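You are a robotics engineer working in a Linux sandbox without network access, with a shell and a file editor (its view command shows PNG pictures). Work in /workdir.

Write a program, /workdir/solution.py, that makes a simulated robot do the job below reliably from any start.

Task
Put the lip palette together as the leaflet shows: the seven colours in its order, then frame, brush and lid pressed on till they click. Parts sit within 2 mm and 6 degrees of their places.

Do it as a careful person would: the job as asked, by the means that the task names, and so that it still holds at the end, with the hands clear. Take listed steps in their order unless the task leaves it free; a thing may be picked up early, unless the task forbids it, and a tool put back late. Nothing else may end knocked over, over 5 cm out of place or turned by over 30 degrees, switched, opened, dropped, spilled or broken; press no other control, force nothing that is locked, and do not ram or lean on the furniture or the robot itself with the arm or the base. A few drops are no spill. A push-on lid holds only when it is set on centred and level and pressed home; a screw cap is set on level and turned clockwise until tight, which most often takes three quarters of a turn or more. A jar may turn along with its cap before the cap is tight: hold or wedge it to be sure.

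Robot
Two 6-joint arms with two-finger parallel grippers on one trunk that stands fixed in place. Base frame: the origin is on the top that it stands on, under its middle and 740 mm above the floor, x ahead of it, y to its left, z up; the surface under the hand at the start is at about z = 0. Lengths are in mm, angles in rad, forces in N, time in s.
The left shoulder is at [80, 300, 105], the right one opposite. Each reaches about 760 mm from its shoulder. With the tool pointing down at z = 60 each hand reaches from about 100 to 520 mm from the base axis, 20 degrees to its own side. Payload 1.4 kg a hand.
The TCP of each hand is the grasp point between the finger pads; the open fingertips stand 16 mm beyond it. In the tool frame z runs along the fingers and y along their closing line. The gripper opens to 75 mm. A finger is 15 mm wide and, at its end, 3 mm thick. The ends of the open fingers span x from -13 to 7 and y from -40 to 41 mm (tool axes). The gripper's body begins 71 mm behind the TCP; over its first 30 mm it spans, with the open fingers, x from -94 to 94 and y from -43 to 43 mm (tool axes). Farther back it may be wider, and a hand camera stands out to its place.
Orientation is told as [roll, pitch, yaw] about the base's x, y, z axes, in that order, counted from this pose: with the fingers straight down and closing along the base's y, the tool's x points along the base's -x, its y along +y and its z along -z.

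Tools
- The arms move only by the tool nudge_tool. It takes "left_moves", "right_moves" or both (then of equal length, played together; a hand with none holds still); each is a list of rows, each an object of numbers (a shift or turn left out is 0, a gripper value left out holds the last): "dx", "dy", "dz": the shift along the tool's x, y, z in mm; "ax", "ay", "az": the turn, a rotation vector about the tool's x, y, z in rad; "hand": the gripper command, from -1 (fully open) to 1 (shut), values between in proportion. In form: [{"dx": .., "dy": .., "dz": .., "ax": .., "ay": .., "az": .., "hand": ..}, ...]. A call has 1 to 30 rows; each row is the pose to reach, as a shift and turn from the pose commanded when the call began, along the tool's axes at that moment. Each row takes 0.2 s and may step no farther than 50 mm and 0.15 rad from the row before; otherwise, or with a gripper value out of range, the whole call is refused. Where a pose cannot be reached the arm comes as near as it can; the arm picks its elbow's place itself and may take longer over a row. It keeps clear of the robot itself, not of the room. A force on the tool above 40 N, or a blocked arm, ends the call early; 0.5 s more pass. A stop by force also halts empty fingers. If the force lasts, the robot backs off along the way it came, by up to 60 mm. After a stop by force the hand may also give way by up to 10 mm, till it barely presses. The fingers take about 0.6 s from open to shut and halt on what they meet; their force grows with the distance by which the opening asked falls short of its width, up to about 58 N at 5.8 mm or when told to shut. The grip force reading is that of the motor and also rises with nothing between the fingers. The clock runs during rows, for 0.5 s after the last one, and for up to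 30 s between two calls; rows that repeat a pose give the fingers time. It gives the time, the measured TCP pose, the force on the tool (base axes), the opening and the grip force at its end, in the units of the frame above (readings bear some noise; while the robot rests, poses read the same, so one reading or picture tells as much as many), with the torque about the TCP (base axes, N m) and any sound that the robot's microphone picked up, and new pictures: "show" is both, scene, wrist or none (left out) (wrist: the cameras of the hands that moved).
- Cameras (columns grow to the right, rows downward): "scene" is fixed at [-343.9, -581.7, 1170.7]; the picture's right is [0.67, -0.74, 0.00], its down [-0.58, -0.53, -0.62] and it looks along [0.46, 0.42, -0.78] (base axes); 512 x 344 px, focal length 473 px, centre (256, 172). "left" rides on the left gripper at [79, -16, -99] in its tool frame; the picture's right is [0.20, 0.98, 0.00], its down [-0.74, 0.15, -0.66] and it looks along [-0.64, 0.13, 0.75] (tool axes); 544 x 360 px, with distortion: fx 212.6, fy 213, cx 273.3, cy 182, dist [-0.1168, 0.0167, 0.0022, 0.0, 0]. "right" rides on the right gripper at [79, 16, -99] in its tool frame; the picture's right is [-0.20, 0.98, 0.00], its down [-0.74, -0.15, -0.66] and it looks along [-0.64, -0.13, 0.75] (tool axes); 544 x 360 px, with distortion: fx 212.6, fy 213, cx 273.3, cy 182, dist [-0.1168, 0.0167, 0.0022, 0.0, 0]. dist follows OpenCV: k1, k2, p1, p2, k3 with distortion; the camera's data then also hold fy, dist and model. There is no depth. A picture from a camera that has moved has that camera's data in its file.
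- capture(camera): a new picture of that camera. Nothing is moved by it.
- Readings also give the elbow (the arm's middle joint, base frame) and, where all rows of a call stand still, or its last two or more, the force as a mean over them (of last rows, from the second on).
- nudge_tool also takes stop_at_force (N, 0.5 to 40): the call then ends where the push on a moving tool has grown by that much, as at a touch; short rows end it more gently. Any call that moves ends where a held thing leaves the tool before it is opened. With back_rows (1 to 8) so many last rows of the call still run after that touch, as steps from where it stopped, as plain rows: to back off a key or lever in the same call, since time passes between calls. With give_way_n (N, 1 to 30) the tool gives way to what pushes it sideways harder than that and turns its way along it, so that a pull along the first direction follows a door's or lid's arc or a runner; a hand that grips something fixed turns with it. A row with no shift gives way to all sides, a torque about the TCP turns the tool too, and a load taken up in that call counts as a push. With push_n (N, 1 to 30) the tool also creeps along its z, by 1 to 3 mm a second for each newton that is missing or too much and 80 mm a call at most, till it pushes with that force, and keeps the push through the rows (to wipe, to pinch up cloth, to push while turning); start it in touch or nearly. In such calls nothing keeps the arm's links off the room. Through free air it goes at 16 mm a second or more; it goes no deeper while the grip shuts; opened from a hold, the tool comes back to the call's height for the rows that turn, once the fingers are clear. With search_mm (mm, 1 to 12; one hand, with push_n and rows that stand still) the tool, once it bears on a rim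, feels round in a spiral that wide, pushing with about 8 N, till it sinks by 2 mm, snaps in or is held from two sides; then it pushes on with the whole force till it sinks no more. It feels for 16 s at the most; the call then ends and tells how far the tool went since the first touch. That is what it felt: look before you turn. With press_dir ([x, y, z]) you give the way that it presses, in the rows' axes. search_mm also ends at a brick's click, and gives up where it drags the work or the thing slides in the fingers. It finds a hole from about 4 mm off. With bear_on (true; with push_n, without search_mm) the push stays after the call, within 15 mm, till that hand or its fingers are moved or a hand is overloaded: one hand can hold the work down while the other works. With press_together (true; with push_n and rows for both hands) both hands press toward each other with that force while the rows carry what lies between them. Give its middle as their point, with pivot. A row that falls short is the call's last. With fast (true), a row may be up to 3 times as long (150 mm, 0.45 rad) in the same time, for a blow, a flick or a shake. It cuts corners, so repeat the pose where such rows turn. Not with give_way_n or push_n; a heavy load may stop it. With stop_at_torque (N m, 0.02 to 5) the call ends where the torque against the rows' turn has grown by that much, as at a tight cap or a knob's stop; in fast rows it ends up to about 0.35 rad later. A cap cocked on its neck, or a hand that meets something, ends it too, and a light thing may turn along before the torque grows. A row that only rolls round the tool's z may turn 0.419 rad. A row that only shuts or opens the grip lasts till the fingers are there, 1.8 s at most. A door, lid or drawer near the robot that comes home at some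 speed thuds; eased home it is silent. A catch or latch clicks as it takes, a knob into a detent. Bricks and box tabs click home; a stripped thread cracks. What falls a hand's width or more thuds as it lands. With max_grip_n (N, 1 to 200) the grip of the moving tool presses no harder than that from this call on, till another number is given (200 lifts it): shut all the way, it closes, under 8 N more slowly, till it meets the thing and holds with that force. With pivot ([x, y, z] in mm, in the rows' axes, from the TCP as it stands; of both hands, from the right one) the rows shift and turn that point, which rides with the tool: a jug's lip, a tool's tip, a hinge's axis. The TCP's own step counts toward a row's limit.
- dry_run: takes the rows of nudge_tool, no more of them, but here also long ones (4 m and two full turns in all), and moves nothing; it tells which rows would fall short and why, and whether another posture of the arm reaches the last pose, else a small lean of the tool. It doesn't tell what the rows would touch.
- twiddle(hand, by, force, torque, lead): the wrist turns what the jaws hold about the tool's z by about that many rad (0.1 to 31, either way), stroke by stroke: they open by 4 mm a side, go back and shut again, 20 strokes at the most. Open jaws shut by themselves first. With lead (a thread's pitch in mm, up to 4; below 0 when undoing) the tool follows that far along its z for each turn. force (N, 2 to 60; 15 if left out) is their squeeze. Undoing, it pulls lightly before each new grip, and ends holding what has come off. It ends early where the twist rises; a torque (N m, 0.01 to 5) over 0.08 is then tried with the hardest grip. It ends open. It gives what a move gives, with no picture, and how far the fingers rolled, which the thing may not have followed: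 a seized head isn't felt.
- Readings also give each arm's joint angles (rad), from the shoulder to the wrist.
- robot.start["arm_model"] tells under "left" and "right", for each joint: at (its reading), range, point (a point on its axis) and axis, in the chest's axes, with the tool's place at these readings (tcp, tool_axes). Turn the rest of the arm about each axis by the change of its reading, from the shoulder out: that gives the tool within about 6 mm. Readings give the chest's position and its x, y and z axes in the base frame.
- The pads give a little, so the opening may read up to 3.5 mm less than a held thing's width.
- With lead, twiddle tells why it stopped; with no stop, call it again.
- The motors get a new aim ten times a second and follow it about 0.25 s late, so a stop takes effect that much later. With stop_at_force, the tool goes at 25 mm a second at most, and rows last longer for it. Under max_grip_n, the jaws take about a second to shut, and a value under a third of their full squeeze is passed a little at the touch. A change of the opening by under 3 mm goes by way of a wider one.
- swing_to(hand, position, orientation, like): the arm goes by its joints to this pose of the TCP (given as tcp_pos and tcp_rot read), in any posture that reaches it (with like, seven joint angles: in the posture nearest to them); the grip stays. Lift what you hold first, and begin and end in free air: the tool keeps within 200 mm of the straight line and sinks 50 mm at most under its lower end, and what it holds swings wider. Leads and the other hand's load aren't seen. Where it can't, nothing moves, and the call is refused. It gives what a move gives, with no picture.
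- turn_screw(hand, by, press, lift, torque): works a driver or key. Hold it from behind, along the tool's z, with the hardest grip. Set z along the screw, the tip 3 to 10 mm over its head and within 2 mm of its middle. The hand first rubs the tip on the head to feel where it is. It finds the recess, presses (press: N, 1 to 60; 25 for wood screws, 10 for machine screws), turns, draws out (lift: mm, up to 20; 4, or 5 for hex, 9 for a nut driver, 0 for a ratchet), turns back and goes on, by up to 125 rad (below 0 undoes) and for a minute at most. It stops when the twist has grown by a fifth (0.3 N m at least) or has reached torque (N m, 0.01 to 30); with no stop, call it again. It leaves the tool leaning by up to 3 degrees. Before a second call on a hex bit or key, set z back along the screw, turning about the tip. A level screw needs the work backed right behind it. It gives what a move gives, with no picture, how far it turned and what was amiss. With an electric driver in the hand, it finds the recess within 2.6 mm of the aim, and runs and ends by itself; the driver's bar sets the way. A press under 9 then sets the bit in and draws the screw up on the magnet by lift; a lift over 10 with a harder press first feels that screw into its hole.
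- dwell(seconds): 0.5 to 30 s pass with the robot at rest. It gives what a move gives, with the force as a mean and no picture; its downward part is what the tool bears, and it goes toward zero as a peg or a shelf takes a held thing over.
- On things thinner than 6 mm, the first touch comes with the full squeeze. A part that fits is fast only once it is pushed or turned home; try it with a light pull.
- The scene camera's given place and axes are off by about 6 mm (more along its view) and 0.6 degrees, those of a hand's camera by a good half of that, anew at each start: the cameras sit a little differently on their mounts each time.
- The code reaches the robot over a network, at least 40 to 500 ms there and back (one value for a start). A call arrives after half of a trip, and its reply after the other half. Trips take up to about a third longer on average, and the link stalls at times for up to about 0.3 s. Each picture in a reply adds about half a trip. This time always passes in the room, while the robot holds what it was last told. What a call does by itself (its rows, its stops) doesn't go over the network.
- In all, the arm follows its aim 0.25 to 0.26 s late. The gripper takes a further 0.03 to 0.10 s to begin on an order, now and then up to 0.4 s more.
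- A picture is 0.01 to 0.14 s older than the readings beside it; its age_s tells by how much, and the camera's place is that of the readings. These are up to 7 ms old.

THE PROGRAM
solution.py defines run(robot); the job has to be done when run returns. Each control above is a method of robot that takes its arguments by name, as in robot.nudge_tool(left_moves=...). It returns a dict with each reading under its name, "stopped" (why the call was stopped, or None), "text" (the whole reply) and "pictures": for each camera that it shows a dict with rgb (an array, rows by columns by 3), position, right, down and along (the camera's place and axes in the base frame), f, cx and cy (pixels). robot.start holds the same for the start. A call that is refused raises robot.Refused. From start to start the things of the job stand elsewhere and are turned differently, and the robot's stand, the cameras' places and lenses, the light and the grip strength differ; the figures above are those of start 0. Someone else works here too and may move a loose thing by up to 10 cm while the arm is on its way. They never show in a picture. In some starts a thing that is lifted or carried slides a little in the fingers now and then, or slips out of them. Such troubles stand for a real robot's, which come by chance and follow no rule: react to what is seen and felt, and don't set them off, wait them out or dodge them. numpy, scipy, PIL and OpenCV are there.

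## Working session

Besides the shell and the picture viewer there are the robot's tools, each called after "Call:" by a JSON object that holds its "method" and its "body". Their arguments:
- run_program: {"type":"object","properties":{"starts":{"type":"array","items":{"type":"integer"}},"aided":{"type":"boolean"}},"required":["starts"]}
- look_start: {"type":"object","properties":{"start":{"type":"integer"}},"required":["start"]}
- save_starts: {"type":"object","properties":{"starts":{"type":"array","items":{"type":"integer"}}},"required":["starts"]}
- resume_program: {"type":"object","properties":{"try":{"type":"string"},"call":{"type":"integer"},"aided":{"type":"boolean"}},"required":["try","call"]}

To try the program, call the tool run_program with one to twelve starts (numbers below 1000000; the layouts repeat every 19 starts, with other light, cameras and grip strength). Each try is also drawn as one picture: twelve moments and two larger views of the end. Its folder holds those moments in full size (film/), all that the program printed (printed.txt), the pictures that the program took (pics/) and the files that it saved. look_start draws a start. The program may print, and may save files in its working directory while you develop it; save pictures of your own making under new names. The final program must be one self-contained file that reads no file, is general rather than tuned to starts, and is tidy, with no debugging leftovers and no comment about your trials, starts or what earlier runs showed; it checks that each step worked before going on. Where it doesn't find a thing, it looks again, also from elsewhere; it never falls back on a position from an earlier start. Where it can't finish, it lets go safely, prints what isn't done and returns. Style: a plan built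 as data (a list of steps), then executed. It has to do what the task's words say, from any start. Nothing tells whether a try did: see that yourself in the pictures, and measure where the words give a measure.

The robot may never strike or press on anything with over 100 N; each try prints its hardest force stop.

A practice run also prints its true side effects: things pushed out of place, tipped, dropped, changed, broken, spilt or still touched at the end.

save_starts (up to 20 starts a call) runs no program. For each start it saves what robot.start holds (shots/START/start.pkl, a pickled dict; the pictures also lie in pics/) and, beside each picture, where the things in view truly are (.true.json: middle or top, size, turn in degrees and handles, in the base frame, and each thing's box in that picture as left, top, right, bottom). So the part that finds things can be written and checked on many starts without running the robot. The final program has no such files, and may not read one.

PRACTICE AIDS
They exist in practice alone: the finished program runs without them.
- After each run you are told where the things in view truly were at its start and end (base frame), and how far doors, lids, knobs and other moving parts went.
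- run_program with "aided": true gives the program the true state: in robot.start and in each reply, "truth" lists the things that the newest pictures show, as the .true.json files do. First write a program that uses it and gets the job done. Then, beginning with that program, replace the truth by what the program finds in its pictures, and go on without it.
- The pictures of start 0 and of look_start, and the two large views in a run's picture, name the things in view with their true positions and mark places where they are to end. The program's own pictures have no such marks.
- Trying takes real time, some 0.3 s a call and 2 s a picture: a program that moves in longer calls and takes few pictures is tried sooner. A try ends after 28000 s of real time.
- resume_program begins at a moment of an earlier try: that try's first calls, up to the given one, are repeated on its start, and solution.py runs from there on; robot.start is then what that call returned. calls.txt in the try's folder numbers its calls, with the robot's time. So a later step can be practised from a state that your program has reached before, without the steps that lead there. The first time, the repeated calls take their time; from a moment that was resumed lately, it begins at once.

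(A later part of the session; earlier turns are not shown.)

```bash
cd /workdir && cat src/00_head.py src/50_plan.py src/70_job.py
```

```text
"""Puts the lip palette together: seven colour pans, then frame, brush and lid.

The arms' readings are off by millimetres and degrees, so everything is measured with the hand
cameras: edge models of the parts are fitted to the pictures, and one Kalman filter keeps the
parts' poses together with the errors of both arms. Lengths are in mm, angles in rad.
"""
import re
from collections import namedtuple
from contextlib import suppress
from functools import partial
from itertools import chain, islice, product, starmap

import cv2
import numpy as np
from scipy.ndimage import gaussian_filter1d
from scipy.optimize import linear_sum_assignment
from scipy.spatial.transform import Rotation


# ---------------------------------------------------------------- geometry

TOOL_DOWN = np.diag([-1.0, 1.0, -1.0])


def turn(vector):
    return cv2.Rodrigues(np.asarray(vector, float))[0]


def turn_vector(matrix):
    return Rotation.from_matrix(matrix).as_rotvec()


def pose(rotation=None, position=(0, 0, 0)):
    result = np.eye(4)
    if rotation is not None:
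        result[:3, :3] = rotation
    result[:3, 3] = position
    return result


def flat(x=0.0, y=0.0, z=0.0, yaw=0.0):
    return pose(turn([0, 0, yaw]), (x, y, z))


def either_way(x, y, z):
    return np.array([flat(x, y, z, yaw) for yaw in (0, np.pi)])


def tool_pose(x, y, z, yaw=0.0, pitch=0.0):
    return flat(x, y, z, yaw) @ pose(turn([0, pitch, 0]) @ TOOL_DOWN)


def raised(frame, height):
    return flat(z=height) @ frame


def backed(tool, height):
    """The tool's pose drawn back along its fingers till it is that much higher."""
    return tool @ flat(z=height / tool[2, 2])


def inverse(frame):
    return pose(frame[:3, :3].T, -frame[:3, :3].T @ frame[:3, 3])


def apply(frame, points):
    return np.asarray(points, float) @ frame[:3, :3].T + frame[:3, 3]


def shifted(frame, step):
    """The frame after a small shift and turn (six numbers) along its own axes."""
    return frame @ pose(turn(step[3:]), step[:3])


def step_between(first, second):
    relative = inverse(first) @ second
    return np.r_[relative[:3, 3], turn_vector(relative[:3, :3])]


def adjoint(frame):
    """Carries small steps from the frame's own axes into those of its parent."""
    rotation, (x, y, z) = frame[:3, :3], frame[:3, 3]
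    result = np.zeros((6, 6))
    result[:3, :3] = result[3:, 3:] = rotation
    result[:3, 3:] = np.array([[0, -z, y], [z, 0, -x], [-y, x, 0]]) @ rotation
    return result


def yaw_of(frame):
    return np.arctan2(frame[1, 0], frame[0, 0])


def unit(vectors):
    return vectors / np.maximum(np.linalg.norm(vectors, axis=-1, keepdims=True), 1e-9)


def grid(xs, ys, z=0.0):
    return np.stack(np.broadcast_arrays(*np.meshgrid(xs, ys), z), -1)


def box_distance(points, low, high):
    """Distance of points from a box; below zero inside it."""
    beyond = np.maximum(np.asarray(low) - points, points - np.asarray(high))
    return np.linalg.norm(np.maximum(beyond, 0), axis=-1) + np.minimum(beyond.max(-1), 0)
# ---------------------------------------------------------------- grips and ways

Grip = namedtuple("Grip", "tool opening cost")
Take = namedtuple("Take", "cost arm grip goal")
# How high over a part's foot the fingertips may end, how far off its middle they may take it, and
# how much wider than the part they open. The first of each is best; the others serve where room is short.
TIP_HEIGHTS = {"frame": (3, 6), "lid": (4, 11), "brush": (-3,), **dict.fromkeys(COLOURS, (5.3,))}
OFFSETS_ALONG = {"frame": (22, 60, 90), "lid": (22, 60, 90), "brush": (0, -45, 45), **dict.fromkeys(COLOURS, (0,))}
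FINGER_ROOMS = (15, 7)
LEANS = (0, -0.12, 0.12, -0.24, 0.24, -0.36, 0.36, -0.5, 0.48, 0.6)
FINGER_END = np.array([[6.5, 0, 15.5], [-5, 0, 15.5]])
REGRIP_COST, MAKESHIFT_COST = 5.0, 4.0
NEAR_BODY = 210


def grips(thing, seating=False):
    """Ways to hold a part, or only those that seat it best: the tool's pose in the part's axes."""
    every_way = thing.name in COLOURS and not seating
    choices = [values[:1 if seating else None]
               for values in (TIP_HEIGHTS[thing.name], OFFSETS_ALONG[thing.name], FINGER_ROOMS)]
    for chosen, quarter, twist, lean in product(product(*choices), range(0, 4, 1 if every_way else 2),
                                                (0, -0.25, 0.25, -0.5, 0.5) if every_way else (0,), LEANS):
        (tip, offset, room), tool = chosen, tool_pose(0, 0, 0, 0, lean)
        ends = apply(tool, FINGER_END)
        tool[:3, 3] = (-offset - ends[:, 0].mean(), 0, tip - ends[:, 2].min())
        tool = flat(yaw=quarter * np.pi / 2 + twist) @ tool
        makeshifts = sum(value != values[0] for value, values in zip(chosen, choices))
        yield Grip(tool, min(2 * np.abs(tool[:2, 1]) @ thing.shape.half + room, 75),
                   (lean / 0.3) ** 2 + 10 * abs(twist) + MAKESHIFT_COST * makeshifts)


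def can_seat(thing, tool):
    """Whether a tool at this pose in a part's axes holds it squarely across and near its middle."""
    return abs(tool[1, 1]) > 0.99 and abs(tool[0, 3]) < OFFSETS_ALONG[thing.name][0] + 20


def hand_points(arm, opening):
    finger = np.r_[list(product((6.5, 0, -6), (0, 3), [15.5])), np.linspace((-10, 2, 11), (-57, 3, -44), 12),
                   np.linspace((6.5, 4, 9), (6.5, 8, -12), 4), [[6.5, 16, -33], [6.5, 25, -54]]]
    finger = finger + (0, opening / 2, 0)
    body = chain(product(np.linspace(-94, 6, 6), np.linspace(-43, 43, 5), [-71]),
                 product((-94, -76), np.linspace(-30, 30, 5), [-52]),
                 product((60, 94), arm.camera_side * np.array([-5, 37]), (-75, -120)),
                 product((-90, 0), (-45, 45), (-110, -160, -230)))
    return np.r_[finger, finger * (1, -1, 1), list(body)]


def foot_points(shape):
    xs, ys = (np.linspace(-half, half, int(half / 7) + 2) for half in shape.half)
    return np.array(list(product(xs, ys, [shape.bulk[0][0][2]])))


def clearances(world, frames, points, ignore=()):
    """For each of the frames, how far its points keep from the table, the robot and the things."""
    spots = np.einsum("nij,pj->npi", frames[:, :3, :3], points) + frames[:, None, :3, 3]
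    gaps = np.minimum(spots[..., 2] + 5, np.linalg.norm(spots[..., :2], axis=-1) - 62)
    for arm in set(world.slots) - set(ignore):
        away = spots - (*arm.points[0, :2], 0)
        column = np.maximum(np.linalg.norm(away[..., :2], axis=-1) - 40, away[..., 2] - 150)
        gaps = np.minimum(gaps, np.minimum(column, box_distance(away, (-36, -100, 0), (36, 100, 5))))
    for thing in set(world.known()) - set(ignore):
        if thing.parent not in ignore:
            inside, bulk = apply(inverse(world.where(thing)), spots), np.array(thing.shape.bulk)
            near = ((inside > bulk.min((0, 1)) - 10) & (inside < bulk.max((0, 1)) + 10)).all(-1)
            for low, high in bulk:
                gaps[near] = np.minimum(gaps[near], box_distance(inside[near], low, high))
    return gaps.min(1)


def reach_costs(world, arm, tools, least=0.04):
    """What it costs the arm to come down to these tool poses; infinite where it cannot."""
    ways = (tools, raised(tools, 12), tools @ flat(z=-18))
    slack = np.min([arm.slack(world.joints_for(arm, frames)) for frames in ways], 0)
    return np.where(slack > least, 3 * np.clip(1 - slack / 0.25, 0, 1) ** 2, np.inf)


def tool_costs(world, arm, tools, opening, ignore, least=0.04):
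    """What reach and crowding cost at these tool poses, with the fingers that far apart."""
    costs = reach_costs(world, arm, tools, least)
    hopeful = costs < np.inf
    if hopeful.any():
        gaps = clearances(world, tools[hopeful], hand_points(arm, opening), ignore)
        costs[hopeful] += np.where(gaps > -2, 4 * np.clip(1 - gaps / 5, 0, None) ** 2, np.inf)
    return costs


def seat_costs(world, thing, arm, grip, goals):
    """What it costs to bring a part, held so, to each of these poses in the case."""
    if not can_seat(thing, grip.tool):
        return np.full(len(goals), np.inf)
    return grip.cost + tool_costs(world, arm, goals @ grip.tool, grip.opening, (thing, world.things["case"]))


def seating_takes(world, thing, goals):
    """All ways to hold a part over its goals, the cheapest first."""
    options = [Take(cost, arm, grip, goal) for arm, grip in product(world.slots, grips(thing, True))
               for goal, cost in zip(goals, seat_costs(world, thing, arm, grip, goals)) if cost < np.inf]
    return sorted(options, key=lambda take: take.cost)


def takes(world, thing, goals):
    """All ways to take a part up, the cheapest first. Those without a goal need a new grip later."""
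    start, options = world.where(thing)[None], []
    regrip = REGRIP_COST + min((take.cost for take in seating_takes(world, thing, goals)), default=np.inf)
    for arm, grip in product(world.slots, grips(thing)):
        cost = grip.cost + tool_costs(world, arm, start @ grip.tool, grip.opening, (thing,))[0]
        cost += sum(4 * np.exp(-(np.linalg.norm(step_between(grip.tool, tool)[3:]) / 0.3) ** 2)
                    for other, tool in thing.failed_grips if other is arm)
        if cost < np.inf:
            ends = [*zip(seat_costs(world, thing, arm, grip, goals), goals), (regrip, None)]
            options += [Take(cost + end, arm, grip, goal) for end, goal in ends if end < np.inf]
    return sorted(options, key=lambda take: take.cost)


def onward_costs(world, thing, spots, goals):
    """What it will cost to bring a part from each of these spots to one of its goals."""
    costs = np.full(len(spots), 30.0)
    for take in seating_takes(world, thing, goals):
        hopeful = costs > take.cost + take.grip.cost
        there = tool_costs(world, take.arm, spots[hopeful] @ take.grip.tool, take.grip.opening, (thing,))
        costs[hopeful] = np.minimum(costs[hopeful], take.cost + take.grip.cost + there)
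    return costs


def from_body(world, frames):
    """The level vectors to the frames from the nearest of the trunk and the arms' bases."""
    ways = frames[..., None, :2, 3] - np.array([(0, 0)] + [arm.points[0, :2] for arm in world.slots])
    nearest = np.linalg.norm(ways, axis=-1).argmin(-1)
    return np.take_along_axis(ways, nearest[..., None, None], -2)[..., 0, :]


def body_distance(world, frames):
    return np.linalg.norm(from_body(world, frames), axis=-1)


def outward(world, frame, distance):
    return flat(*distance * unit(from_body(world, frame))) @ frame


def outside(world, frame):
    """The frame moved as far from the robot's body as the hand needs to turn freely."""
    for _ in range(4):
        frame = outward(world, frame, max(0, NEAR_BODY - body_distance(world, frame)))
    return frame


def free_spots(world, thing):
    """Poses on the bare table or a tray's floor with room for the part and the fingers round it."""
    trays = [inverse(world.where(tray)) for tray in world.known() if tray.name in TRAYS]
    spots = []
    for x, y in product(range(140, 461, 40), range(-440, 441, 40)):
        on_tray = any(np.abs(apply(back, (x, y, 0))[:2]).max() < 120 for back in trays)
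        height = TRAY_FLOOR * on_tray - thing.shape.bulk[0][0][2]
        spots += [flat(x, y, height, yaw) for yaw in np.arange(8) * np.pi / 8]
    points = foot_points(thing.shape)
    points[:, :2] *= 1 + 16 / thing.shape.half
    spots = np.array(spots)
    spots = spots[(clearances(world, spots, points, (thing,)) > 3.5) & (body_distance(world, spots) > 170)]
    return np.r_[spots, spots @ flat(yaw=np.pi)]
# ---------------------------------------------------------------- the job

# Places of the left tool (x, y, z, yaw, pitch) from which its camera takes in its half of the table.
TOUR = [(330, 280, 140, 0, 0), (330, 90, 130, -0.2, -0.25), (260, -10, 130, -1.4, 0), (260, 150, 140, -1.57, 0),
        (260, 330, 140, -1.4, 0), (260, 470, 140, 1.4, 0), PARK]
SECOND_TOUR = [(250, 180, 135, -0.5, 0), (190, 100, 130, -1.9, 0), (340, 130, 125, -1.2, 0), (240, 300, 135, 0, 0),
               (330, 400, 130, 0.5, 0), (200, 380, 130, 1.7, 0), (200, 230, 130, -1.8, 0), (300, 540, 125, 1.1, 0),
               (150, 560, 130, 1.7, 0)]
COVER_SEATS = {"frame": flat(0, 0, 5)[None], "brush": either_way(0, -17.5, 24), "lid": either_way(0, 0, 15)}
# Where to try a part, in the case's axes, till it goes in.
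TRIES = [(0, 0), (0, -2), (0, 2), (2.5, 0), (-2.5, 0)]
PRESSES = {"frame": 16, "brush": 9, "lid": 20}
ASIDES = np.array(list(product((0, -40, 40), (-67, 67))))
ATTEMPTS = 9
EMPTY_WIDTH = 3.0


def pan_seats(well):
    return either_way(well_x(well), WELL_Y, 5)


class Job(Rig):
    """The steps of the job. Each may be called again after a Trouble, and goes on from what it finds."""

    def __init__(self, robot):
        super().__init__(robot)
        self.things, self.case = self.world.things, self.world.things["case"]
        self.views, self.order, self.last_seen = [], None, {}
        self.filled, self.clicked = set(), set()

    def note(self, arm, reply):
        """Also listens for the click of a part over its seat, and for the pop of a catch that lets go."""
        super().note(arm, reply)
        thing = self.held(arm)
        for sound in re.findall("snap|click|pop", reply.get("heard") or ""):
            if sound == "pop":
                self.clicked.discard("brush" if "brush" in self.clicked else "frame")
            elif thing and thing.name in COVER_SEATS and self.case.pose is not None:
                seat = self.world.where(self.case) @ COVER_SEATS[thing.name][0]
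                if np.linalg.norm((self.world.where(thing) - seat)[:2, 3]) < 8:
                    self.clicked.add(thing.name)

    # ------------------------------------------------------------ looking

    def tour(self, places):
        return [(arm, mirrored(arm, *place)) for arm in self.arms for place in places
                if arm.side > 0 or place[1] < 450]

    def vantages(self, point):
        """Tool poses from which a hand camera has that point of the table in full view."""
        arms = sorted(self.arms, key=lambda arm: np.linalg.norm(point[:2] - arm.points[0, :2]))
        for arm, swing in product(arms, (0, 1.1, -1.1)):
            away = point[:2] - arm.points[0, :2]
            yaw = np.arctan2(away[1], away[0]) + swing
            away = away - 25 * np.array([np.cos(yaw), np.sin(yaw)])
            if np.linalg.norm(away) < 560:
                spot = arm.points[0, :2] + unit(away) * np.clip(np.linalg.norm(away), 170, 350)
                yield arm, tool_pose(*spot, 120, yaw)

    def landmarks(self, view, *but):
        """Follows the things that lie about, which keeps the arm's errors known."""
        self.eyes.follow(view, [thing for thing in self.world.known()
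                                if thing not in but and thing.parent is None])

    def glance(self, arm, target):
        """A picture from that tool pose, or None if the arm cannot get there."""
        try:
            view = self.travel(arm, target, True)
        except Unreachable:
            return None
        self.landmarks(view)
< truncated lines 335-384 >
...ed = self.sight(self.travel(arm, above(45), True), thing) > 20
        if not moved:
            arm.opening = grip.opening
            view = self.move(arm, above(min(thing.shape.height - TIP_HEIGHTS[thing.name][0] + 7, 18)), True)
            moved = self.sight(view, thing) > 12
        if moved:
            thing.failed_grips.clear()
            raise Trouble(f"the {thing.name} has been moved")
        self.move(arm, above(0), stride=4)
        require(self.tool(arm)[2, 3] < above(3.5)[2, 3], f"the fingers did not get down round the {thing.name}")
        self.grip(arm, 0, max_grip_n=25 if thing.name in COLOURS else 40)
        self.world.gripped(thing, arm)
        if not self.holds(thing, 9):
            self.world.hand_over(thing, None, (3, 3, 0, 0, 0, 0.1))
            raise Trouble(f"the fingers did not take the {thing.name}")
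        thing.failed_grips.clear()
        view = self.move(arm, carried(self.tool(arm)), True)
        self.check_hold(view, thing)
        self.landmarks(view)

    def let_go(self, arm):
        """Opens the fingers, lifts them clear, and gives the picture from there."""
        self.grip(arm, min(arm.width + 13, 75))
        return self.move(arm, raised(self.tool(arm), 28), True)

    def set_down(self, thing, spot):
        arm = thing.parent
        view = self.travel(arm, raised(spot @ inverse(thing.pose), 24), True)
        self.landmarks(view)
        self.check_hold(view, thing)
        self.move(arm, raised(spot @ inverse(thing.pose), -5), stride=3)
        self.world.hand_over(thing, None, (1.5, 1.5, 3, 0.1, 0.1, 0.04))
        self.world.rest(thing, spot[2, 3], 0.5)
        self.sight(self.let_go(arm), thing)

    def choose_take(self, thing, goals):
        start = self.world.where(thing)
        for spare, take in product((8, 0), takes(self.world, thing, goals)):
            places = [start] if take.goal is None else [start, take.goal]
            if all(self.allows(take.arm, place @ take.grip.tool, spare) for place in places):
                return take
        self.forget(thing)
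        raise Trouble(f"no hand can take the {thing.name}")

    def choose_goal(self, thing, goals, ignore=(), extra_costs=0):
        """The index of the best goal to which the arm can bring the thing that it holds, or None."""
        arm, tools = thing.parent, goals @ inverse(thing.pose)
        opening = min(arm.width + FINGER_ROOMS[0], 75)
        costs = tool_costs(self.world, arm, tools, opening, (thing, *ignore), 0.01) + extra_costs
        for index in np.argsort(costs)[:min((costs < np.inf).sum(), 40)]:
            if self.way(arm, raised(tools[index], 24)) and self.allows(arm, tools[index], 0):
                return index
        return None

    def fetch(self, thing, seats):
        """Gets the thing into a hand that can bring it to one of its seats, and gives that seat."""
        for _ in range(4):
            self.seek(self.case)
            fit_to_seat = True
            if thing.parent is None:
                self.seek(thing)
                take = self.choose_take(thing, self.world.where(self.case) @ seats)
                fit_to_seat = take.goal is not None and self.eyes.lies_level(thing)
                self.pick(thing, take.arm, take.grip)
            fit_to_seat &= self.holds(thing) and can_seat(thing, inverse(thing.pose))
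            if fit_to_seat and self.world.doubt(thing) < 1.5:
                index = self.choose_goal(thing, self.world.where(self.case) @ seats, [self.case])
                if index is not None:
                    return seats[index]
            self.put_aside(thing, seats)
        raise Trouble(f"the {thing.name} cannot be brought to the case")

    def put_aside(self, thing, seats=None):
        """Sets a held thing down on a free spot nearby; given its seats, on one that is handy for them."""
        spots = free_spots(self.world, thing)
        costs = np.linalg.norm(spots[:, :2, 3] - self.world.where(thing)[:2, 3], axis=1) / 300
        if seats is not None:
            costs += onward_costs(self.world, thing, spots, self.world.where(self.case) @ seats)
        index = self.choose_goal(thing, spots, (), costs)
        require(index is not None, f"there is no place to put the {thing.name} down")
        self.set_down(thing, spots[index])

    def over(self, thing, seat, height, x=0.0, y=0.0):
        """The tool pose that holds the thing so far over its seat, shifted along the case's axes."""
        return self.world.where(self.case) @ flat(x, y, height) @ seat @ inverse(thing.pose)

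    def over_seat(self, thing, seat):
        """How high the thing is over its seat."""
        return self.world.where(thing)[2, 3] - (self.world.where(self.case) @ seat)[2, 3]

    def aim(self, view, thing):
        """Takes in a picture of the case from the hand that holds the thing."""
        self.check_hold(view, thing)
        require(self.holds(thing), f"the {thing.name} sits badly in the fingers")
        require(self.sight(view, self.case) < 15, "the case has been moved")

    # ------------------------------------------------------------ steps

    def survey(self):
        """Finds all the things."""
        if not self.views:
            self.views = [self.eyes.take(arm, self.robot.start["pictures"][arm.name]) for arm in self.arms]
        self.views += filter(None, starmap(self.glance, self.tour(TOUR)))
        names = ("case", "frame", "leaflet", "brush", "lid", *COLOURS)
        self.eyes.discover(self.views, [self.things[name] for name in TRAYS + names])
        self.eyes.sort_pans(self.views)
        for arm in self.arms:
            self.world.moved(arm, arm.joints)
        for name in names:
            self.seek(self.things[name])

    def read_leaflet(self):
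        """Reads the order of the colours."""
        leaflet = self.things["leaflet"]
        drawing = apply(self.world.where(leaflet), (150, 30, 0))
        places = [(arm, tool_pose(*(drawing[:2] - (back, aside)), 115, np.arctan2(aside, back + 80), -0.25))
                  for (back, aside), arm in product(((190, 0), (220, 90), (220, -90), (250, 0)),
                                                    self.arms[::1 if drawing[1] > 0 else -1])]
        for view in chain(self.views, (self.glance(*place) for place in places)):
            if view is not None:
                self.order = read_order(view, self.world.expect(view, self.world.place(leaflet))[0] @ PAGE)
            if self.order:
                return
        self.forget(leaflet)
        self.seek(leaflet)
        raise Trouble("the leaflet is not legible")

    def lay(self, well):
        """Lays into a well the pan that the leaflet shows there."""
        pan, views = self.things[self.order[well]], []
        if well not in self.filled:
            arm = self.lower_into_well(pan, pan_seats(well))
            self.forget(pan)
            self.fill(self.filled | {well})
            views.append(self.let_go(arm))
        self.check_wells({well}, views)

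    def lower_into_well(self, pan, seats):
        """Lowers a pan till its height tells that it is in, and gives the arm that holds it."""
        seat = self.fetch(pan, seats)
        arm = pan.parent
        self.aim(self.travel(arm, self.over(pan, seat, 24), True), pan)
        for x, y in TRIES[:1] + TRIES:
            self.aim(self.move(arm, self.over(pan, seat, 9, x, y), True), pan)
            self.move(arm, self.over(pan, seat, -2.5, x, y), stride=3)
            if not -1.3 < self.over_seat(pan, seat) < 0.8:
                self.move(arm, self.over(pan, seat, -7, x, y), stride=3)
            if -3 < self.over_seat(pan, seat) < 2 and self.holds(pan):
                return arm
        self.put_aside(pan, seats)
        raise Trouble(f"the {pan.name} pan does not go into its well")

    def fill(self, wells):
        """From now on the pans in these wells count as part of the case."""
        self.filled, self.case.shape = wells, case_shape({well: self.order[well] for well in wells})

    def check_wells(self, wells, views=()):
        """Makes sure that each of these wells shows its colour; one that does not counts as empty."""
        self.seek(self.case)
        middle = apply(self.world.where(self.case), (well_x(np.mean(list(wells))), WELL_Y, 0))
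        for view in chain(views, islice(filter(None, starmap(self.glance, self.vantages(middle))), 3)):
            if self.case not in view.seen:
                self.sight(view, self.case)
            case = self.world.expect(view, self.world.place(self.case))[0]
            wells = {well for well in wells if not shows_pan(view, case @ pan_seats(well)[0], self.order[well])}
            if not wells:
                return
        self.fill(self.filled - wells)
        raise Trouble(f"the {self.order[min(wells)]} pan does not sit in its well")

    def check_pans(self):
        """Looks the row of pans over before it is covered."""
        for well in sorted(set(range(7)) - self.filled):
            self.lay(well)
        self.check_wells(self.filled)

    def press_on(self, name):
        """Sets the frame, the brush or the lid on the case; from its click on it counts as part of it."""
        thing = self.things[name]
        require(len(self.filled) == len(self.order), "a well is empty")
        if name not in self.clicked:
            self.press_home(thing)
        arm, self.case.shape = thing.parent, framed_case_shape(dict(enumerate(self.order)))
        self.world.loosen(self.case, (1.5, 1.5, 0, 0, 0, 0.01))
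        if arm is not None:
            self.forget(thing)
            self.move(arm, self.tool(arm))
            self.let_go(arm)
        require(name in self.clicked, f"the {name} has come loose again")

    def press_home(self, thing):
        """Takes aim from either side of the case in turn, and tries round that aim till the part clicks."""
        seats = COVER_SEATS[thing.name]
        seat, aside = self.fetch(thing, seats), (0, 0)
        for _ in range(2):
            heights = (26, 10)
            if thing.name != "brush":
                aside, heights = self.choose_aside(thing, seat, aside), (26, 20)
            self.aim(self.travel(thing.parent, self.over(thing, seat, heights[0], *aside), True), thing)
            self.aim(self.move(thing.parent, self.over(thing, seat, heights[1], *aside), True), thing)
            if any(self.press(thing, seat, heights[1], x, y) for x, y in TRIES):
                return
        self.put_aside(thing, seats)
        if thing.name == "frame":
            carry_out(self, "check_pans")
        raise Trouble(f"the {thing.name} does not click home")

    def press(self, thing, seat, height, x, y):
        """Tries the part at that shift from its seat, and tells whether it has clicked."""
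        arm = thing.parent
        self.check_hold(self.move(arm, self.over(thing, seat, height, x, y), True), thing)
        seated = self.over(thing, seat, 0, x, y)
        (self.tamp if thing.name == "brush" else self.bear_down)(thing, seated)
        if thing.name not in self.clicked:
            self.move(arm, raised(seated, height))
        return thing.name in self.clicked

    def bear_down(self, thing, touching):
        """Presses harder and harder from that tool pose on, till the part clicks or should have."""
        arm = thing.parent
        unloaded = arm.force[2]
        for depth in (2, 7, 13, 19, 25, 32, 40, 48, 56):
            if thing.name in self.clicked or depth > 13 and arm.force[2] - unloaded > PRESSES[thing.name]:
                return
            self.move(arm, raised(touching, -depth), stride=3)

    def tamp(self, brush, seated):
        """Lets the brush settle in its clips, presses it with shut fingertips, and retakes it if loose.

        Pressed in the grip it could click in with one end high, and the lid would lever it out.
        """
        arm = brush.parent
        for height, opening in ((3.7, 22), (14, 0)):
            self.move(arm, raised(seated, height), stride=3)
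            self.grip(arm, opening)
        self.bear_down(brush, raised(seated, 7))
        for height, opening in ((14, 22), (0, 0)) if brush.name not in self.clicked else ():
            self.move(arm, raised(seated, height), stride=3)
            self.grip(arm, opening)

    def choose_aside(self, thing, seat, last):
        """Where beside its seat to hold a part that would hide the case; rather not on the last side."""
        goals = np.array([self.world.where(self.case) @ flat(x, y, 20) @ seat for x, y in ASIDES])
        crowded = clearances(self.world, goals, foot_points(thing.shape), (thing, self.case)) < 4
        costs = 10 * crowded + np.abs(ASIDES[:, 0]) / 10 + 8 * (ASIDES[:, 1] == last[1])
        index = self.choose_goal(thing, goals, [self.case], costs)
        require(index is not None, f"there is no room beside the case for the {thing.name}")
        return ASIDES[index]

    def withdraw(self):
        """Takes the hands clear."""
        for arm in self.arms:
            arm.opening = 75
            if not arm.parked:
                self.park(arm)

    def recover(self):
        """After a Trouble: notes what has left the fingers, and lifts the hands."""
        for arm in (arm for arm in self.arms if not arm.parked):
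            with suppress(Trouble):
                if self.held(arm) is not None:
                    self.grip(arm, 0)
            thing = self.held(arm)
            if thing is not None and (arm.width <= EMPTY_WIDTH or thing.name in self.clicked):
                self.forget(thing)
            with suppress(Trouble):
                if self.held(arm) is None and arm.width < 70:
                    self.grip(arm, max(arm.opening, min(arm.width + 14, 75)))
                if self.tool(arm)[2, 3] < 60:
                    self.play(arm, self.line(arm, backed(raised(self.tool(arm), 10), 25), 8))

    def give_up(self):
        for arm in self.arms:
            with suppress(Trouble):
                if self.held(arm) is not None:
                    self.put_aside(self.held(arm))
        with suppress(Trouble):
            self.withdraw()


PLAN = [("survey",), ("read_leaflet",), *(("lay", well) for well in range(7)), ("check_pans",),
        *(("press_on", name) for name in ("frame", "brush", "lid")), ("withdraw",)]


def carry_out(job, action, *arguments):
    for _ in range(ATTEMPTS):
        try:
            getattr(job, action)(*arguments)
            return True
        except Trouble as trouble:
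            print(f"{action}: {trouble}")
            job.recover()
    return False


def run(robot):
    job = Job(robot)
    for index, step in enumerate(PLAN):
        if not carry_out(job, *step):
            job.give_up()
            print("Not done:", ", ".join(" ".join(map(str, step)) for step in PLAN[index:]))
            return
    loose = " and ".join(sorted(set(COVER_SEATS) - job.clicked))
    print(f"Not done: a catch has let go, likely of the {loose}" if loose else "The palette is put together.")
```

```bash
cd /workdir && cp solution.py tmp/sol_v2.py && grep -n "open(\|truth\|pickle\|import os" solution.py; grep -v "^\s*$" runs/040_start141/out.txt | sed -n '1,400p' | grep -n -i "lid" | tail -40
```

```text
26:   ADOPT lid v 16 q0.81 n92 m47 None -> [ 360.6 -284.6    4.9] 91.0 [362.0, -286.0, 13.0] -89.0
40:22 r nuP [ 329.9 -115.4   65.4] Fz1 w75  cas:0.62/169 !lid:0.03/42 bei:0.71/47 | T [ 331 -118    0] 58 t0 d [-1.4  1.6  0. ] -0.2
41:23 r nuP [ 330.5 -116.6   37. ] Fz-0 w45  cas:0.57/134 !lid:0.03/39 bei:0.71/40 | T [ 331 -118    0] 58 t0 d [-1.5  1.6  0. ] -0.2
44:26 r nuP [ 329.6 -117.2   46.4] Fz-1 w29  bei:0.56/46 cas:0.59/148 !lid:0.02/40 | T [ 331 -119   25] 58 t0 d [-0.9  1.8  0.6] 0.1
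95:71 r nuP [177.7  -3.6  35. ] Fz1 w29  pin:0.55/47 !lid:0.12/28 cas:0.68/147 | T [178  -6  15] -137 t0 inC [-0.2  7.1] z[15.0, 29.0] dC [ 0.4 -0.6 -1. ] 0.0
156:126 l nuP [119.6 -59.5  49. ] Fz-0 w29  bro:0.70/52 !lid:0.01/23 cas:0.63/141 | T [118 -62  28] -137 t1 inC [81.8  7.1] z[28.0, 42.0] dC [-0.3 -0.9 -0.2] -0.4
160:130 l nuP [119.9 -58.6  53.1] Fz-1 w42  !lid:0.02/24 cas:0.66/216 | T [119 -61   5] -137 t0 inC [80.4  7.1] z[5.0, 19.0]
165:134 r nuP [168.6 -28.2 119.4] Fz-1 w42  cas:0.64/210 !lid:0.02/31 
170:137 r nuP [ 271.6 -308.    68.8] Fz1 w75  !lid:0.14/69 !lea:0.35/20 fra:0.60/182 | T [ 272 -288    5] -89 t0 d [-1.3  1.6 -0.1] -0.5
171:138 r nuP [ 270.9 -307.7   41.9] Fz-1 w75  !lid:0.11/63 !lea:0.37/19 fra:0.59/182 | T [ 272 -288    5] -89 t0 d [-1.5  1.8 -0. ] -0.5
174:141 r nuP [ 269.4 -308.3   48.9] Fz-1 w57  fra:0.63/172 !lid:0.05/53 !lea:0.38/23 | T [ 271 -288   30] -89 t0 d [-1.9  1.3  0. ] -0.6
177:144 r nuP [203.6 -63.5  49. ] Fz0 w57  fra:0.64/172 !lid:0.13/44 cas:0.62/137 | T [220 -50  30] -137 t1 inC [-1.  67.9] z[30.0, 51.0] dC [ 0.3 -0.5  0.8] 0.0
178:145 r nuP [203.1 -63.5  42.8] Fz0 w57  fra:0.63/171 !lid:0.11/42 cas:0.59/133 | T [219 -51  23] -137 t1 inC [ 0.5 67.9] z[23.0, 46.0] dC [ 0.3 -0.5  1.4] -0.1
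188:153 r nuP [ 435.8 -283.4   77.2] Fz1 w75  !lid:0.03/36 bru:0.75/60 | T [ 435 -285   19] -89 t11 d [-0.5  0.7  0.1] -0.2
189:154 r nuP [ 434.2 -283.    46. ] Fz-0 w23  !lid:0.24/52 !lea:0.21/14 bru:0.78/60 | T [ 435 -285   19] -89 t11 d [-0.6  0.8  0.2] -0.2
192:157 r nuP [ 434.1 -283.4   56.7] Fz0 w7  bru:0.79/34 !lid:0.30/63 !lea:0.23/16 | T [ 435 -285   45] -89 t13 d [-1.3  0.6 -0. ] -0.1
206:== step 12 ('press_on', 'lid') after call 170 t1566 
208:   PICK lid right lean 0.00 o 73.0 at [-21.2   0.   19.5]
210:   ADOPT lid v 173 q0.67 n83 m30 [ 359.8 -285.3    5. ] -> [ 389.8 -294.6    4.9] 91.0 [390.0, -295.0, 13.0] -89.0
211:173 r nuP [ 360.5 -306.8   69. ] Fz-0 w75  !lea:0.21/14 !lid:0.23/88 | T [ 390 -295    5] -89 t0 d [-0.2  0.4 -0.1] -0.5
212:>> press_on: the lid has been moved
214:   PICK lid right lean 0.00 o 73.0 at [-21.2   0.   19.5]
215:175 r nuP [ 390.4 -316.1   69.5] Fz1 w75  lid:0.64/88 | T [ 390 -295    5] -89 t0 d [-0.5  0.2 -0.1] -0.3
216:176 r nuP [ 389.8 -316.6   42.3] Fz0 w75  lid:0.56/88 | T [ 390 -295    5] -89 t0 d [-0.5  0.2 -0. ] -0.3
218:>> press_on: the fingers did not get down round the lid
221:   PICK lid right lean 0.00 o 73.0 at [21.2 -0.  19.5]
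223:181 r nuP [ 389.6 -272.9   69.6] Fz-0 w75  lid:0.71/85 | T [ 390 -295    5] -89 t0 d [-0.2  0.7 -0.1] -0.3
224:182 r nuP [ 389.1 -273.3   42.3] Fz-0 w75  lid:0.74/87 | T [ 390 -295    5] -89 t0 d [-0.2  0.8 -0.1] -0.3
227:185 r nuP [ 387.5 -273.6   48.8] Fz-0 w58  lid:0.79/61 | T [ 389 -295   29] -89 t1 d [-1.2  0.7  0.2] -0.1
229:187 r nuP [203.  -64.3  59.9] Fz-1 w58  lid:0.78/61 cas:0.63/116 | T [218 -52  41] 43 t0 inC [ 1.9 68. ] z[41.0, 59.0] dC [0.2 0.3 0.5] -0.1
230:188 r nuP [203.6 -63.6  53.7] Fz-0 w58  lid:0.81/60 cas:0.67/110 | T [220 -51  34] 43 t1 inC [-0.3 68.6] z[34.0, 51.0] dC [0.9 0.  0.5] 0.1
231:189 r nuP [156.7 -14.   51.7] Fz-0 w58  lid:0.71/65 | T [173  -1  32] 43 t1 inC [0. 0.] z[32.0, 49.0] dC [ 1.1  0.6 -0.3] -0.1
```

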